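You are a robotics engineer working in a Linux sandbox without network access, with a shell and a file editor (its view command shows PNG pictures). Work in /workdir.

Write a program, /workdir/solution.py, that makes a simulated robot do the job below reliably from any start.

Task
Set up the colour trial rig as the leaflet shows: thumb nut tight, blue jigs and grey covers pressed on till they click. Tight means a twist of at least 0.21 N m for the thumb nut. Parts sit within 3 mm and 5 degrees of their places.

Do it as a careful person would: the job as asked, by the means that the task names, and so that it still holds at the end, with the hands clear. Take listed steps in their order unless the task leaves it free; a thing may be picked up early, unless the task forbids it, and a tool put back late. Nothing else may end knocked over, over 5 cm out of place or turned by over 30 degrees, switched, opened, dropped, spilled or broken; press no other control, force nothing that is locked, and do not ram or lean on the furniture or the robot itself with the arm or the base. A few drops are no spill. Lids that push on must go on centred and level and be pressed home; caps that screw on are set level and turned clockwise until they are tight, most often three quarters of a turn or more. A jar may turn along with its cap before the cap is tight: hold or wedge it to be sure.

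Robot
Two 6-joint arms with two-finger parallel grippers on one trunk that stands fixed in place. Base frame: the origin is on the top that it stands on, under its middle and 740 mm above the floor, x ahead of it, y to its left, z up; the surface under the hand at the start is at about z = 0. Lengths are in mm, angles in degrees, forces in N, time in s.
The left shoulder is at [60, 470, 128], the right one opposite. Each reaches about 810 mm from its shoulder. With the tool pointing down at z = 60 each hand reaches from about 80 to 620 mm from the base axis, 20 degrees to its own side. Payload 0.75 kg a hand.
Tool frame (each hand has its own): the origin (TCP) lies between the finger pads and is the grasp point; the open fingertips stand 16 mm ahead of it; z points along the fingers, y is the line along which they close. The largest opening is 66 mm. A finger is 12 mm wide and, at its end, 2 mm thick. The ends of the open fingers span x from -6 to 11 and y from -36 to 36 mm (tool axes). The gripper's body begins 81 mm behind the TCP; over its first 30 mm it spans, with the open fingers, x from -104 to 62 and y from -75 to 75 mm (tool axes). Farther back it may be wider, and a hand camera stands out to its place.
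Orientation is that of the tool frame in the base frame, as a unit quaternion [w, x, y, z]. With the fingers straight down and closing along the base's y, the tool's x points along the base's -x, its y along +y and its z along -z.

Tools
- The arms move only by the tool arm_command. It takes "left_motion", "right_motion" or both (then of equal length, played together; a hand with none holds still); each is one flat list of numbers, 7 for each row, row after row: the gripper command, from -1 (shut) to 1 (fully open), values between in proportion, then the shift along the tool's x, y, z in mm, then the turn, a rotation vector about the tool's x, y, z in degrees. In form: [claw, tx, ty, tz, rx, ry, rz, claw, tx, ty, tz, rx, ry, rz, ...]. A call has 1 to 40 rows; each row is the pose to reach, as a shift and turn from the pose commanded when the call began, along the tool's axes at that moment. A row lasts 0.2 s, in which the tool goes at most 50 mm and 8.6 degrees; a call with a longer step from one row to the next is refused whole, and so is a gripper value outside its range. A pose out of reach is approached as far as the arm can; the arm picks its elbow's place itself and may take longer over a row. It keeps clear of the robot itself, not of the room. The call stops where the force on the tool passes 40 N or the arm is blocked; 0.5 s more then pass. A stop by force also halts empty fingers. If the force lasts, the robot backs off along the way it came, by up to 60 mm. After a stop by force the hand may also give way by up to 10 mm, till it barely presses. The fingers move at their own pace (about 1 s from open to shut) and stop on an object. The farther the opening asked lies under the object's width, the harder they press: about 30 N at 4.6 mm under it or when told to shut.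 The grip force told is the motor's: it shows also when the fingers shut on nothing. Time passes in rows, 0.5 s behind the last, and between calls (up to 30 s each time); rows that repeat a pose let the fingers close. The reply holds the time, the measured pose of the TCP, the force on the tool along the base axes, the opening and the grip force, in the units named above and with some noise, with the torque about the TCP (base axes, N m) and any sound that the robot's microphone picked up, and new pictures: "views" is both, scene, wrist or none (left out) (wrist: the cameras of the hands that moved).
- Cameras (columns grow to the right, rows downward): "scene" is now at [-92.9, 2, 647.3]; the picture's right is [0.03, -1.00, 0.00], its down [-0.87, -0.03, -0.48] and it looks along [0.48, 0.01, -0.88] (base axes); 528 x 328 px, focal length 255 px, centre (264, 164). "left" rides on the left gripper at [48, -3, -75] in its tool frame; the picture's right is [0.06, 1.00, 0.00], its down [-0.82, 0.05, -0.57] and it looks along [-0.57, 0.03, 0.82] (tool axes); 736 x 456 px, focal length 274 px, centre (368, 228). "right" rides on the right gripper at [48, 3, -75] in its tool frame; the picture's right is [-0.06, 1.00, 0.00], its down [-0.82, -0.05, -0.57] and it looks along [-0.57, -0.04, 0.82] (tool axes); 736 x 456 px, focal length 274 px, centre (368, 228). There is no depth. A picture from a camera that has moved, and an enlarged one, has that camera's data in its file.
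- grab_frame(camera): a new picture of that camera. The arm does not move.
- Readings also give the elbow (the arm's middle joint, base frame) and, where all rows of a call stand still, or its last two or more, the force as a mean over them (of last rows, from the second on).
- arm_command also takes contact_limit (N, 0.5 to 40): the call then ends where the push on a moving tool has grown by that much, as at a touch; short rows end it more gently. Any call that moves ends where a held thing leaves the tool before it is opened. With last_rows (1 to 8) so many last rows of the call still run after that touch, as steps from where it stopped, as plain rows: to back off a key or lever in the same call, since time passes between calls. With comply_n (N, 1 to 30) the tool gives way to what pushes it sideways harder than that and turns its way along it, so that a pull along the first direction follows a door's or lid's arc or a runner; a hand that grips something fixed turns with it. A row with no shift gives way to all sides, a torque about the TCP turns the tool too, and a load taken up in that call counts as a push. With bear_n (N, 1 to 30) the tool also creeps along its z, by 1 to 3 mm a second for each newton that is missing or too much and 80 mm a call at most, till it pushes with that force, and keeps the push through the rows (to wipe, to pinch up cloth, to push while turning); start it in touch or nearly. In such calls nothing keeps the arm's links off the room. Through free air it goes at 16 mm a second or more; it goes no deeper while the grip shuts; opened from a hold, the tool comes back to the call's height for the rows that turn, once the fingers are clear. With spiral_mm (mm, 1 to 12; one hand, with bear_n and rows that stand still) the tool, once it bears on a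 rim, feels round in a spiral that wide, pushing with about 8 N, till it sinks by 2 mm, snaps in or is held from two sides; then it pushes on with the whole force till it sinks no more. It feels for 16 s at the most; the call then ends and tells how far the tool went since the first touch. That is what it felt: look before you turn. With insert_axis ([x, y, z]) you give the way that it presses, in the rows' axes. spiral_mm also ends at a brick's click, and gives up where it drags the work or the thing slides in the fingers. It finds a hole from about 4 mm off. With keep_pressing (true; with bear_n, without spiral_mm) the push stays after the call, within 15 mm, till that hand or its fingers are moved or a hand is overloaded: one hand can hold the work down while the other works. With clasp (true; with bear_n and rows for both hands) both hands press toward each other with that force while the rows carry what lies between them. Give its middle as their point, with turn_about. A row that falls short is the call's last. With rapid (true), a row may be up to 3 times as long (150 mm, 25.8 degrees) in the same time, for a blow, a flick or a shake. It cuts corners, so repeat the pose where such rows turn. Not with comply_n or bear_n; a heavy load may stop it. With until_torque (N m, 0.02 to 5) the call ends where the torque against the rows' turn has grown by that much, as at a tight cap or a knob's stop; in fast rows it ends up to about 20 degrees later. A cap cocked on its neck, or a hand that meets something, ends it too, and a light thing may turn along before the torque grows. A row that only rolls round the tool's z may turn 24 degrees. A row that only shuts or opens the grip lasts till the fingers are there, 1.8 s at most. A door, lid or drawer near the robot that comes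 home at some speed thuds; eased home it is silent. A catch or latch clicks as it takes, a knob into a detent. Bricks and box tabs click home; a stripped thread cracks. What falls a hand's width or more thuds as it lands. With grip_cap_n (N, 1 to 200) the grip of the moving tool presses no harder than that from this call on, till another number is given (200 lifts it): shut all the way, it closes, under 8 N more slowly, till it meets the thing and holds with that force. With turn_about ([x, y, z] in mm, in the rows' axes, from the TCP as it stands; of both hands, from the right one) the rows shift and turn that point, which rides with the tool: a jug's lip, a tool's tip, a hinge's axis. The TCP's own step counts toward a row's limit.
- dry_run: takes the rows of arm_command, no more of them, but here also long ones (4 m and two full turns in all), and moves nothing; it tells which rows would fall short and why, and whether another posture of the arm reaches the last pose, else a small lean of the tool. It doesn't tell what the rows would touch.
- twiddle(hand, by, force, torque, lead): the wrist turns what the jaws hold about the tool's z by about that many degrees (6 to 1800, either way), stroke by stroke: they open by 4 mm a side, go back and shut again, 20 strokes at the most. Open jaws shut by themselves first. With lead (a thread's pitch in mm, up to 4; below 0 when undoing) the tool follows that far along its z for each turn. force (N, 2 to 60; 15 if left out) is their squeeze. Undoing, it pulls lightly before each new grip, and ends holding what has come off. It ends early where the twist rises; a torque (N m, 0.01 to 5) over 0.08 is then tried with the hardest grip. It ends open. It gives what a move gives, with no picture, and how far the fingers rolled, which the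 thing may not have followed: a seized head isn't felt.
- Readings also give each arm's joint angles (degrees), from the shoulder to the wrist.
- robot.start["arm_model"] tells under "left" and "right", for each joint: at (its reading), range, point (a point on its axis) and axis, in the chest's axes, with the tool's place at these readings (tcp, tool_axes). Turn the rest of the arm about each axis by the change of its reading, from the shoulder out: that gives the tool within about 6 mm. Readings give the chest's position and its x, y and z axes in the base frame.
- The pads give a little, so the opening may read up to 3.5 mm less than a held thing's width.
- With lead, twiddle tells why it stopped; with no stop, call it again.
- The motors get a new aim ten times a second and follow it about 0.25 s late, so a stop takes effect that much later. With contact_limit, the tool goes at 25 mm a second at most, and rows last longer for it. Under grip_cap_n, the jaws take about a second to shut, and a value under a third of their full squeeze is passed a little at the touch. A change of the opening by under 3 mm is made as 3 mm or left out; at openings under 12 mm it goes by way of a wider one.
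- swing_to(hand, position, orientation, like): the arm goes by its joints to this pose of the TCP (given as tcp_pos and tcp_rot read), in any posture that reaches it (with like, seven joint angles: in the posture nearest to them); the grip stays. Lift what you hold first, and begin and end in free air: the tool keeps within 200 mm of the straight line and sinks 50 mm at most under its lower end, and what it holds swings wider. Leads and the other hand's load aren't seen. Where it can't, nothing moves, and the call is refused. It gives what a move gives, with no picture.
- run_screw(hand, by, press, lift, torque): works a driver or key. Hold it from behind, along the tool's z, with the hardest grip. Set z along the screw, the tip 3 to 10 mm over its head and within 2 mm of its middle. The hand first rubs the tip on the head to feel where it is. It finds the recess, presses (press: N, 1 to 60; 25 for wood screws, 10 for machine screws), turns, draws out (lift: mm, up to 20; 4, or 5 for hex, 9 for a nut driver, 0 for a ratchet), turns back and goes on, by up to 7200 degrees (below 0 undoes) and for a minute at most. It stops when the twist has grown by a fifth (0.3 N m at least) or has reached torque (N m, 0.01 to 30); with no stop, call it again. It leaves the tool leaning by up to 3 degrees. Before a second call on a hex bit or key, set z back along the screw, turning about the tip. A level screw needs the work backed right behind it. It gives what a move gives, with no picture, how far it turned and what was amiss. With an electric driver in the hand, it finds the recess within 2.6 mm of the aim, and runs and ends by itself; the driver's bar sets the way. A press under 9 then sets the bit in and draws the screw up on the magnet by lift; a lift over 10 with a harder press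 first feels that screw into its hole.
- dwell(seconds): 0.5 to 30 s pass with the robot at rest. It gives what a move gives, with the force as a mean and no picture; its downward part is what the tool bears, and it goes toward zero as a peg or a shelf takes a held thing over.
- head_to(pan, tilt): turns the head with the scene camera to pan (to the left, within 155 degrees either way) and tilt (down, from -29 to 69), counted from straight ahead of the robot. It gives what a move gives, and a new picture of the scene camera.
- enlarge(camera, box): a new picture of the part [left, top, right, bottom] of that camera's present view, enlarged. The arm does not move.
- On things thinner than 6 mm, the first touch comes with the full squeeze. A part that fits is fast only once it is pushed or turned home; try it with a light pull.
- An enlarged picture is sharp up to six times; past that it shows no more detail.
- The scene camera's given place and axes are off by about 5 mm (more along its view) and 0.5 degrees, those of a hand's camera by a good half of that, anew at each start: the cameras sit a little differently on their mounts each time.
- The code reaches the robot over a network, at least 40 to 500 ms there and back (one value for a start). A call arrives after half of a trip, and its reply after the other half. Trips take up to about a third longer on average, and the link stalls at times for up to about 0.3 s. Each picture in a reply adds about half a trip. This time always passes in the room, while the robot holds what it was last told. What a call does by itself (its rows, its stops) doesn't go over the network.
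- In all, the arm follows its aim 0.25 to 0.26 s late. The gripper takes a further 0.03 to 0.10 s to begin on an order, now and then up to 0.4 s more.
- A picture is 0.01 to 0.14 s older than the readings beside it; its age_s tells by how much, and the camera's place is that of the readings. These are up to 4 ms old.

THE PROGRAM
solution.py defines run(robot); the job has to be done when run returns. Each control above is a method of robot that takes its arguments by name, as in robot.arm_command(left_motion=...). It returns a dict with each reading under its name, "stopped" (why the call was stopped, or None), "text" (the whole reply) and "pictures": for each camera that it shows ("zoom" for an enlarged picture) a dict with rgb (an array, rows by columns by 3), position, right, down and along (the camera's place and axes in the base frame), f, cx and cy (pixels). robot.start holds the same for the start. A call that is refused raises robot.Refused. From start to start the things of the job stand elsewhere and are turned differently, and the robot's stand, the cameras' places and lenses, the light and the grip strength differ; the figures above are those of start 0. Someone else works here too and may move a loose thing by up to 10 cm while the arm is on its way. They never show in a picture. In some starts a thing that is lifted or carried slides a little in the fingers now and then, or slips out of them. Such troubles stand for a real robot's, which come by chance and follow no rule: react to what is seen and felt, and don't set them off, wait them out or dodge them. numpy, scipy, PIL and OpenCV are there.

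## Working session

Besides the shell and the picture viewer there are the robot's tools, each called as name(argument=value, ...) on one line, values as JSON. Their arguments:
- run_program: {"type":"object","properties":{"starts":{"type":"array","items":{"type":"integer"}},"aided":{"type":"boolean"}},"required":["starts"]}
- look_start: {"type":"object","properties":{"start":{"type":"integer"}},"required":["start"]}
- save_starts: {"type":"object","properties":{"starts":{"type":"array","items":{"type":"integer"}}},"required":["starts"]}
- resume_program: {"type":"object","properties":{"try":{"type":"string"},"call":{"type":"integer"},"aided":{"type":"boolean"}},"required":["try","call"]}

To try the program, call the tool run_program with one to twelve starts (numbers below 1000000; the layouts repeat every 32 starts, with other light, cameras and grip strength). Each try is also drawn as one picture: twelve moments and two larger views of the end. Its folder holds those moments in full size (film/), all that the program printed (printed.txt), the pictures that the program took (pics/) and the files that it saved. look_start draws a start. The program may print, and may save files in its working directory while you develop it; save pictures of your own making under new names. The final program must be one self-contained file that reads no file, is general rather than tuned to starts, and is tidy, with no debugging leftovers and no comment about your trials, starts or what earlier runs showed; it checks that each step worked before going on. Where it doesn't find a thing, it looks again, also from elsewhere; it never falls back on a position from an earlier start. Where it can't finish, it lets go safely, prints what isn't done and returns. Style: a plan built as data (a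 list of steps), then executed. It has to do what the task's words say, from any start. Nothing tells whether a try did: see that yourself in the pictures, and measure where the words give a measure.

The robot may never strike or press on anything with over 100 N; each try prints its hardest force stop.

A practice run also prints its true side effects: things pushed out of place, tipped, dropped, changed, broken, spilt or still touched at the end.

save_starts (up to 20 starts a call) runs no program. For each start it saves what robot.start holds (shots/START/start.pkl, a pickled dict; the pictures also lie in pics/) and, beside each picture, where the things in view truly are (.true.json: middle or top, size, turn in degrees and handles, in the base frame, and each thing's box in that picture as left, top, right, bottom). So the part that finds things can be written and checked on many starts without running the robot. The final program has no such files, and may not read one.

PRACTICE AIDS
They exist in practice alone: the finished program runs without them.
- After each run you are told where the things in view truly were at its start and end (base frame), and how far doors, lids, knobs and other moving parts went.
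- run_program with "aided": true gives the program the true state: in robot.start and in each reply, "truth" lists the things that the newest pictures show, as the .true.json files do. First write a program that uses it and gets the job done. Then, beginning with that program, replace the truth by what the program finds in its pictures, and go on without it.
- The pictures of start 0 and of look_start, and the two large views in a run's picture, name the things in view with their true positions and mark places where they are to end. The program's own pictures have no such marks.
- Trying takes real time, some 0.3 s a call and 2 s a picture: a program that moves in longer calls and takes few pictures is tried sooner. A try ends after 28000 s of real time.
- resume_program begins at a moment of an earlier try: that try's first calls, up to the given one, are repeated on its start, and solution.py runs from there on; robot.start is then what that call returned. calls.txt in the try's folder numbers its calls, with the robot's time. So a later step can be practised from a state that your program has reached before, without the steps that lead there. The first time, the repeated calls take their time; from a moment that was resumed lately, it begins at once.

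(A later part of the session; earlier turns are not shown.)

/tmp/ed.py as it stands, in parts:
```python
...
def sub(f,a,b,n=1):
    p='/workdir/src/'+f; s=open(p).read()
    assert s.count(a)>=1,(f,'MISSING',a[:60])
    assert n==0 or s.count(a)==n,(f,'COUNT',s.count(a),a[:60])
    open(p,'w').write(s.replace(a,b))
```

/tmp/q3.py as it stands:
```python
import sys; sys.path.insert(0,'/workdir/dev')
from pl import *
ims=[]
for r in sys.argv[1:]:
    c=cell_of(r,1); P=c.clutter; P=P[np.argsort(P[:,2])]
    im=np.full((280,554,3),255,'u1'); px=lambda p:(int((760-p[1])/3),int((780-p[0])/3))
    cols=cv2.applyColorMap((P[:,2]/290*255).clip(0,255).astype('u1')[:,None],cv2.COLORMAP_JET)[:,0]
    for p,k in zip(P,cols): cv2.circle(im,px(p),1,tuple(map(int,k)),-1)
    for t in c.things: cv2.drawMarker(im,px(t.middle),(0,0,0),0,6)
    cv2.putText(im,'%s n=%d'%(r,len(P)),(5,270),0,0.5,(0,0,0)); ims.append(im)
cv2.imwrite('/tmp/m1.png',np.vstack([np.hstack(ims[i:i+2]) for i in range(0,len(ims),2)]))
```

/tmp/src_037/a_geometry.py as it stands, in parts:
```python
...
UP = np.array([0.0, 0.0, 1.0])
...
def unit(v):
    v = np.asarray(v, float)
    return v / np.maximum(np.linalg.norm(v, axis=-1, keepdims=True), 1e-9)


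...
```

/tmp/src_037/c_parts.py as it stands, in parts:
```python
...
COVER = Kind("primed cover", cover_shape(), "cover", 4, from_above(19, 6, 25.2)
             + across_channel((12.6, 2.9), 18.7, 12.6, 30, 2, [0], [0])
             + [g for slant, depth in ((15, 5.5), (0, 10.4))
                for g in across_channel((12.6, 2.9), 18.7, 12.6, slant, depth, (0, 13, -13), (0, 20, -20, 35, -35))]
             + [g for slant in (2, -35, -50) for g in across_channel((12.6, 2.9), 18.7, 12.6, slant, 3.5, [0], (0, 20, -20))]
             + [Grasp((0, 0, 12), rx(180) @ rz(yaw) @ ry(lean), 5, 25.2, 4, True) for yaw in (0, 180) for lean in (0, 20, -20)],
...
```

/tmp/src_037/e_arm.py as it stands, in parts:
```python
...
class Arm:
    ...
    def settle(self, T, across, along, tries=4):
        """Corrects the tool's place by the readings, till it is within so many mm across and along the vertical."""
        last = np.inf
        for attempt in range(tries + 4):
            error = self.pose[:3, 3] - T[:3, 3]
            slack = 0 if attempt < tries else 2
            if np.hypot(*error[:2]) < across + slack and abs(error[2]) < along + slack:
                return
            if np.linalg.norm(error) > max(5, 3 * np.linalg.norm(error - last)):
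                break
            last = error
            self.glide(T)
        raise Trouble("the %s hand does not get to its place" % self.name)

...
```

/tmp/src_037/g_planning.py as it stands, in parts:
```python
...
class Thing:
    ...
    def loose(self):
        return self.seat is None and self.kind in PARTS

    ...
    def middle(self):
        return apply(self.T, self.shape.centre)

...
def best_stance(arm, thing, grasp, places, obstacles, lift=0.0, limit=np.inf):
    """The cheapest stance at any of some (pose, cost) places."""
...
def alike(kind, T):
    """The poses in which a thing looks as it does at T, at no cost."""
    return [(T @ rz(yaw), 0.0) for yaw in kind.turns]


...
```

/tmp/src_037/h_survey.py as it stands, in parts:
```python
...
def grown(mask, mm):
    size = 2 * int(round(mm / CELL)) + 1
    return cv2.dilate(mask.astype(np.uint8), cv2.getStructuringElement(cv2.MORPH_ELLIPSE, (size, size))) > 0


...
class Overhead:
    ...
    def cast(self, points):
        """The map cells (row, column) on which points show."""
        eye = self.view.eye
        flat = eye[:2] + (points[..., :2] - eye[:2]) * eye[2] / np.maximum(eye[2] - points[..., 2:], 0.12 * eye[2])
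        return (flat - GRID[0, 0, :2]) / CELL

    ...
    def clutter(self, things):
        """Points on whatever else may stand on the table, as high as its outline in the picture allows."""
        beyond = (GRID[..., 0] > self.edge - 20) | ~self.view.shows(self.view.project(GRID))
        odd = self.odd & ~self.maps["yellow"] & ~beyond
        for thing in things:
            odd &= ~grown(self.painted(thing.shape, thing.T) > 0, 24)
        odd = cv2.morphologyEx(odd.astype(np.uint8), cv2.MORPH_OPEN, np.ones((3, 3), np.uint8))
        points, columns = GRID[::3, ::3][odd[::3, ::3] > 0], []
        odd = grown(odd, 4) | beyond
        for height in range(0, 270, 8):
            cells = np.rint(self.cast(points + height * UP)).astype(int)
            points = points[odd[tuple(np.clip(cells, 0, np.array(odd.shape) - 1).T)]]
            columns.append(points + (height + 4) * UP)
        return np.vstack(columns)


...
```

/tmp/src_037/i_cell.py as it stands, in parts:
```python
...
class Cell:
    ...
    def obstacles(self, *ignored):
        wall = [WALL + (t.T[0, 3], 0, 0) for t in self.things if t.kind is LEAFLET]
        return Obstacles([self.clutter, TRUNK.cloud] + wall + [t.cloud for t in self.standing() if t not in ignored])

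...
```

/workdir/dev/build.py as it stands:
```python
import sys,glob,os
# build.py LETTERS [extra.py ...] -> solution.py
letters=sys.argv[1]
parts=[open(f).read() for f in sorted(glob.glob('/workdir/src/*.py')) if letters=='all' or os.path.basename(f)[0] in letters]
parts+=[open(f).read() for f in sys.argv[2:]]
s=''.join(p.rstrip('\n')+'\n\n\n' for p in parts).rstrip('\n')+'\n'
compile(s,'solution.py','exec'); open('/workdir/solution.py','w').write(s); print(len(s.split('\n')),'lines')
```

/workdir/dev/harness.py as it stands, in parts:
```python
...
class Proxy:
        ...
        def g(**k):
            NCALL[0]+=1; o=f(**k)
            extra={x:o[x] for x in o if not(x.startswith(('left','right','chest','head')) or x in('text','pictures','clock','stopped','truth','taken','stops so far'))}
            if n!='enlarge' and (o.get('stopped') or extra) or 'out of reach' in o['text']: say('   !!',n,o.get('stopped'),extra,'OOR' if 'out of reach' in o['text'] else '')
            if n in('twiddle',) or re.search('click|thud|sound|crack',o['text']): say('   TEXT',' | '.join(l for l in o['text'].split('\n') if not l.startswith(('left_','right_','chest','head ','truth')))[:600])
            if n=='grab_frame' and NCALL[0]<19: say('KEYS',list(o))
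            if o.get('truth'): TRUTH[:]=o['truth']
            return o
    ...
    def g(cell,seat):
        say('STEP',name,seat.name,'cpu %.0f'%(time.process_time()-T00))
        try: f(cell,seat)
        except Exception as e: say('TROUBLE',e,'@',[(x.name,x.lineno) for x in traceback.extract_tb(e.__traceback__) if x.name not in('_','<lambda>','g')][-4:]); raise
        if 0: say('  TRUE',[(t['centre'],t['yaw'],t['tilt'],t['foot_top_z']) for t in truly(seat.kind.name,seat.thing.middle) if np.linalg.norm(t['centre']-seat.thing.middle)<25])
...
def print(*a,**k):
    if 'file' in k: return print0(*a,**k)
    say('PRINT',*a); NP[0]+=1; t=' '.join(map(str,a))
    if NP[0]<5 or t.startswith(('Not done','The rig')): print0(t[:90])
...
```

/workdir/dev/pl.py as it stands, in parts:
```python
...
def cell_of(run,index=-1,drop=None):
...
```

View /tmp/m1.png

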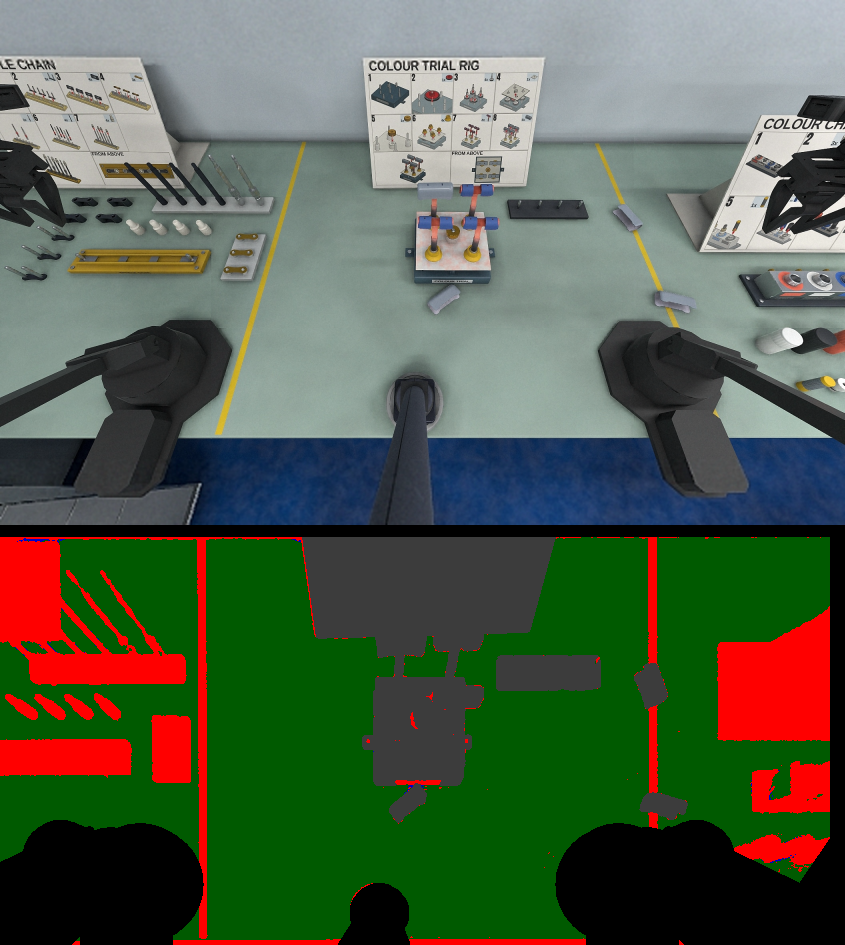

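```bash
cd /workdir; cat > /tmp/e1.py <<'E'
import sys; sys.path.insert(0,'/tmp')
from ed import sub
sub('h_survey.py',"""        odd = grown(odd, 4) | beyond
""","""        odd = np.pad(grown(odd, 4) | beyond, 1, constant_values=True)
""")
sub('h_survey.py',"cells = np.rint(self.cast(points + height * UP)).astype(int)","cells = np.rint(self.cast(points + height * UP)).astype(int) + 1")
sub('e_arm.py',"""            if np.linalg.norm(error) > max(5, 3 * np.linalg.norm(error - last)):
""","""            if np.linalg.norm(error) > max(5, 3 * np.linalg.norm(error - last)) and self.force @ unit(error) > 9:
""")
E
python3 /tmp/e1.py; python3 dev/build.py all dev/harness.py; python3 /tmp/q3.py 037_start74 037_start72 037_start76 037_start80 037_start65 037_start69;  awk -F'[][]' '$2>=48 && $2<=75' runs/037_start66/trace.txt | cut -c1-200 | head -22; awk -F'[][]' '$2>=778 && $2<=825' runs/037_start65/trace.txt | cut -c1-200 | head -32
```

```text
2544 lines
[49]   l n=23 to [432.5  84.  145.5] err [0.9 0.6 0.2] 0.4deg F [-1.  0.  2.] Mz -0.09 w 65.9 
[51]   l n=7 to [386.1 120.1 145.3] err [ 0.9  0.8 -0.6] 0.7deg F [ 7. -3. -0.] Mz -0.21 w 65.9 
[53]   l n=27 to [200. 520. 300.] err [-1.5 -1.5  1.4] 0.4deg F [2. 1. 2.] Mz 0.03 w 65.9 
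[53]  stock 5.6s cone 0.98 [491  35  10] t0 NEW; cone 0.97 [436 -76  10] t0 NEW; cone 0.95 [ 569 -254   10] t0 NEW; cone 0.95 [ 194 -193   10] t0 NEW; jig 0.94 [ 538 -342    9] t87 NEW; wheel 0.94 [22
[53] STEP make_room base cpu 25
[53] STEP put_on drive wheel cpu 25
[53] MOVE 0.1s drive wheel [229. 177.  12.] left final cost 0.4 grasp 0 open 38 38 [ 60.   2. 115.   0.  63.  -0.] [59. 36. 51.  0. 93. -1.]
[54]   l n=20 to [230.8 175.3  90.6] err [-0.9  0.9  1.2] 0.4deg F [ 1. -0.  4.] Mz -0.03 w 38.0 
[55]  stock 0.2s wheel 0.96 [230 179  11] t0 d1.9
[56]   l n=3 to [230.8 177.   78.1] err [-0.5  0.7 -1.1] 0.1deg F [1. 0. 3.] Mz 0.04 w 38.0 
[57]   l n=5 to [230.7 176.9  44.1] err [-0.4  0.1  0.2] 0.3deg F [ 1. -2.  3.] Mz 0.03 w 38.0 
[58]   l n=5 to [230.7 176.9  30.1] err [-0.2  0.5  0. ] 0.2deg F [ 1. -0.  2.] Mz -0.03 w 38.0 
[59]   open 0.0 -> 0.0  26N moved [ 0.2  0.  -0.7]
[59] TROUBLE the drive wheel was missed @ [('put_on', 2147), ('fetch', 1980), ('carry_out', 1954), ('grip', 1892)]
[59] PRINT Could not put on the drive wheel: the drive wheel was missed.
[61]   open 10.0 -> 10.1  0N moved [-0.   0.2 -0.3]
[62]   l n=6 to [230.6 177.8  59. ] err [ 0.5 -0.2 -1.3] 0.3deg F [ 0. -1. -4.] Mz 0.00 w 10.1 
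[63]   l n=21 to [200. 520. 300.] err [ 3.1  0.9 -0.2] 0.2deg F [ 1. -0. -3.] Mz -0.02 w 10.1 
[778]   r n=4 to [153.7 -92.1  39.3] err [ 0.1  0.4 -1.8] 0.1deg F [ 1.  1. -5.] Mz -0.02 w 28.9 
[779]   r n=19 to [148.3 -91.8  40.5] err [ 0.2 -1.   0.1] 0.1deg F [ 1.  6. -4.] Mz 0.05 w 28.9 
[780]  grip 0.85 n=138 change [ 0.   0.   0.4 -0.1 -0.3 -0.3]
[781]   r n=3 to [148.3 -91.8  33.2] err [-1.2 -0.1  0.8] 0.4deg F [0. 1. 3.] Mz 0.02 w 28.9 
[782]   r n=4 to [148.3 -91.8  26.7] err [0.6 0.3 0.5] 0.3deg F [0. 1. 4.] Mz 0.04 w 28.9 
[783]   open 42.8 -> 42.9  0N moved [ 0.2  0.  -0.5]
[784]   r n=7 to [147.1 -91.4  86.7] err [-1.8 -0.4 -1.8] 0.7deg F [-0.  0. -4.] Mz -0.01 w 42.9 
[785]  stock 2.0s cover 0.91 [152 -93  12] t90 d2.6
[785] MOVE 1.2s primed cover [152. -93.  12.] right to (150.0 -88.1 4.7 | tilt 22.0 yaw 0.0) cost 7.5 grasp 9 open 40.58320137979413 40.58320137979413 [ 97.  13. 109. -33.  67.  22.] [ 80.  40.  73.  
[785] CARRY primed cover right grasp 9 (167.4 -93.4 12.5 | tilt 90.1 yaw -89.9) to (150.0 -88.1 4.7 | tilt 22.0 yaw 0.0)
[786]   r n=7 to [114.7 -91.3  78.6] err [2.  2.2 1.1] 0.5deg F [-0.  0.  2.] Mz -0.01 w 39.8 
[787]  stock 1.5s cover 0.92 [149 -93  13] t91 d2.4
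[788]   r n=3 to [117.4 -90.8  68.1] err [-0.2 -0.4  0.2] 0.2deg F [-0.  1.  3.] Mz -0.12 w 39.8 
[789]   r n=5 to [134.9 -91.   39. ] err [0.6 0.2 0.1] 0.2deg F [0. 2. 3.] Mz -0.16 w 39.8 
[790]   r n=5 to [142.2 -91.2  27. ] err [-0.7  0.   0.9] 0.2deg F [-1.  2.  4.] Mz -0.11 w 39.8 
[791]   open 0.0 -> 25.7  33N moved [0.8 1.5 2.5]
[791] TROUBLE the primed cover was missed @ [('put_on', 2147), ('fetch', 1980), ('carry_out', 1954), ('grip', 1892)]
[791] PRINT Could not put on the far right cover: the primed cover was missed.
[793]   open 35.5 -> 35.6  0N moved [ 0.4 -1.4 -2.1]
[794]   r n=9 to [117.  -90.7  71.2] err [ 0.2 -1.4 -2.1] 0.1deg F [ 0.  0. -5.] Mz 0.13 w 35.6 
[795]   r n=27 to [ 200. -520.  300.] err [-1.6 -1.8 -0.3] 0.4deg F [ 4. -1.  4.] Mz -0.03 w 35.6 
[808]  stock 6.0s cover 0.89 [149 -93  13] t91 d0.0; cover 0.87 [ 244 -429   12] t90 d0.0
[808] STEP put_on far right cover cpu 489
[808] MOVE 1.3s primed cover [149. -93.  13.] right to (150.0 -88.1 4.7 | tilt 22.0 yaw 0.0) cost 8.6 grasp 8 open 40.58320137979413 40.58320137979413 [  98.   13.  109.  -34.   68. -156.] [ 80.  40. 
[808] CARRY primed cover right grasp 8 (165.1 -93.5 13.2 | tilt 91.1 yaw -90.1) to (150.0 -88.1 4.7 | tilt 22.0 yaw 0.0)
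[810]   r n=45 to [111.1 -95.1  78.4] err [ 0.  -0.5 -2.8] 0.2deg F [-0.  0.  2.] Mz -0.16 w 40.6 
[811]  stock 2.0s cover 0.88 [153 -91  13] t91 d4.8
[812]   r n=3 to [121.5 -94.3  68.3] err [0.2 1.5 2.6] 0.2deg F [-1.  5. -2.] Mz -0.14 w 40.6 
[813]   r n=6 to [139.  -93.7  39.1] err [ 1.5 -0.1 -0.8] 0.3deg F [0. 2. 3.] Mz -0.11 w 40.6 
[814]   r n=5 to [146.3 -93.4  27.2] err [ 1.  -0.6  0.2] 0.2deg F [-0.  1.  3.] Mz -0.08 w 40.6 
[815]   open 0.0 -> 33.8  33N moved [ 0.1 -0.2 -0.5]
[816]  grip 0.83 n=163 change [ 0.4 -0.8  1.4  0.6 -0.7  0.2]
```

View /tmp/m1.png

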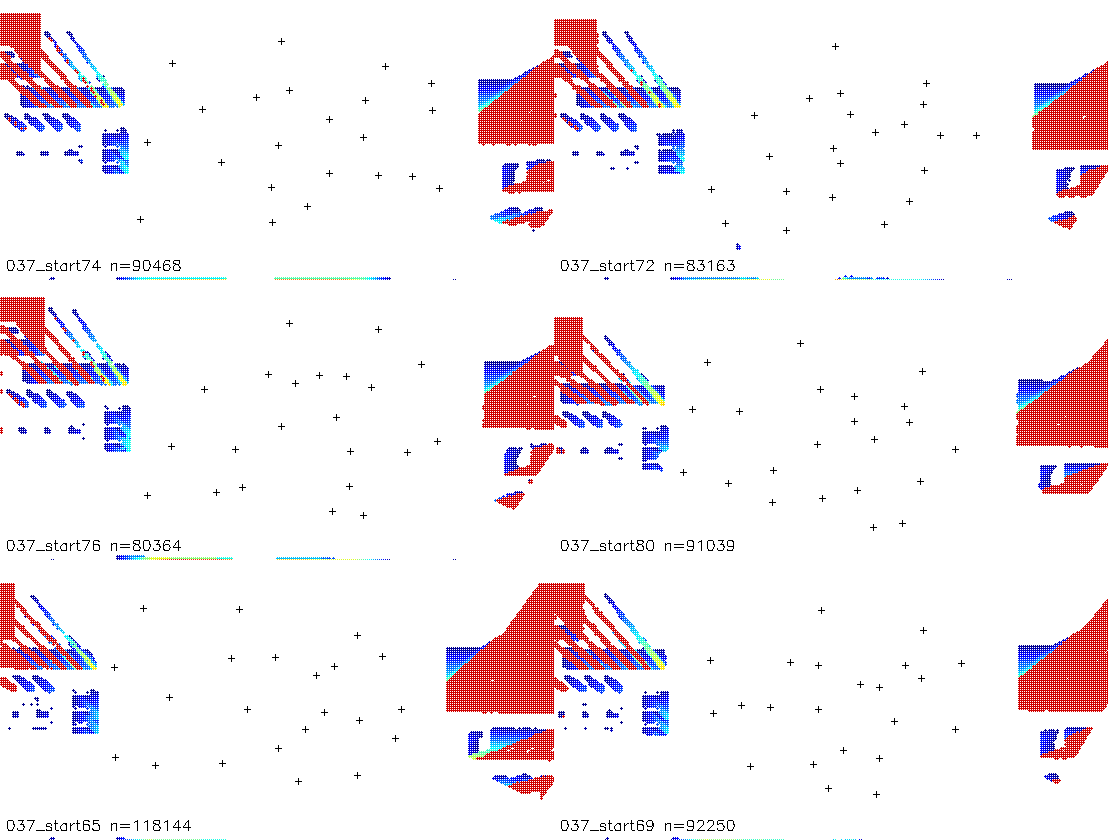

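```bash
cd /workdir; cat > /tmp/q12.py <<'E'
import sys; sys.path.insert(0,'/workdir/dev')
from pl import *
for r in sys.argv[1:]:
    c=cell_of(r,1); out=[]
    for t in c.loose():
        if not(t.middle[1]<-440 or t.middle[1]>400): continue
        O=c.obstacles(t); best=min((s.cost+g.cost for g in t.kind.grasps for a in c.arms for s in [best_stance(a,t,g,alike(t.kind,t.T),O)] if s),default=99)
        first=min((s.cost for g in t.kind.grasps[8:10] for a in c.arms for s in [best_stance(a,t,g,alike(t.kind,t.T),O)] if s),default=99) if t.kind is COVER else 0
        out.append('%s(%.0f,%.0f) %.0f/%.0f'%(t.kind.name.split()[-1],*t.middle[:2],best,first))
    print(r,'; '.join(out),flush=True)
E
time python3 /tmp/q12.py 037_start{74,72,76,77,80,65,69,70,67,68} 036_start{41,46,47,49}
```

```text
037_start74 cover(449,-536) 2/99; jig(530,-535) 2/0; jig(249,-477) 2/0; cover(214,-559) 2/2
037_start72 cone(375,-507) 0/0
037_start76 jig(528,-506) 2/0; cover(296,-551) 2/99; cover(262,-464) 2/99
037_start77 cone(383,-569) 0/0; jig(249,-522) 2/0
037_start80 jig(271,-445) 2/0
037_start65 spindle(187,413) 0/0; spindle(459,417) 1/0; cover(332,-443) 2/3
037_start69 cover(273,-446) 2/3; cover(469,-461) 2/2
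037_start70 cover(383,-556) 2/5
037_start67 cover(463,-446) 2/99; spindle(459,435) 1/0; spindle(544,432) 0/0; cover(253,-471) 2/99
037_start68 jig(320,-441) 1/0; cover(228,-457) 4/9; spindle(368,426) 0/0
036_start41 
036_start46 cone(552,-618) 0/0; jig(222,-591) 2/0; cover(283,-485) 2/3; jig(434,-620) 2/0
036_start47 cover(362,-443) 2/99; spindle(443,418) 0/0
036_start49 spindle(517,403) 0/0; spindle(391,431) 0/0
real	2m22.154s
user	2m19.217s
sys	0m2.722s
```

```bash
cd /workdir; rm -rf /tmp/src_038; cp -r src /tmp/src_038; python3 dev/build.py all dev/harness.py; df -h /workdir | tail -1
```

```text
2544 lines
/dev/vda        252G   13G   69G  16% /
```

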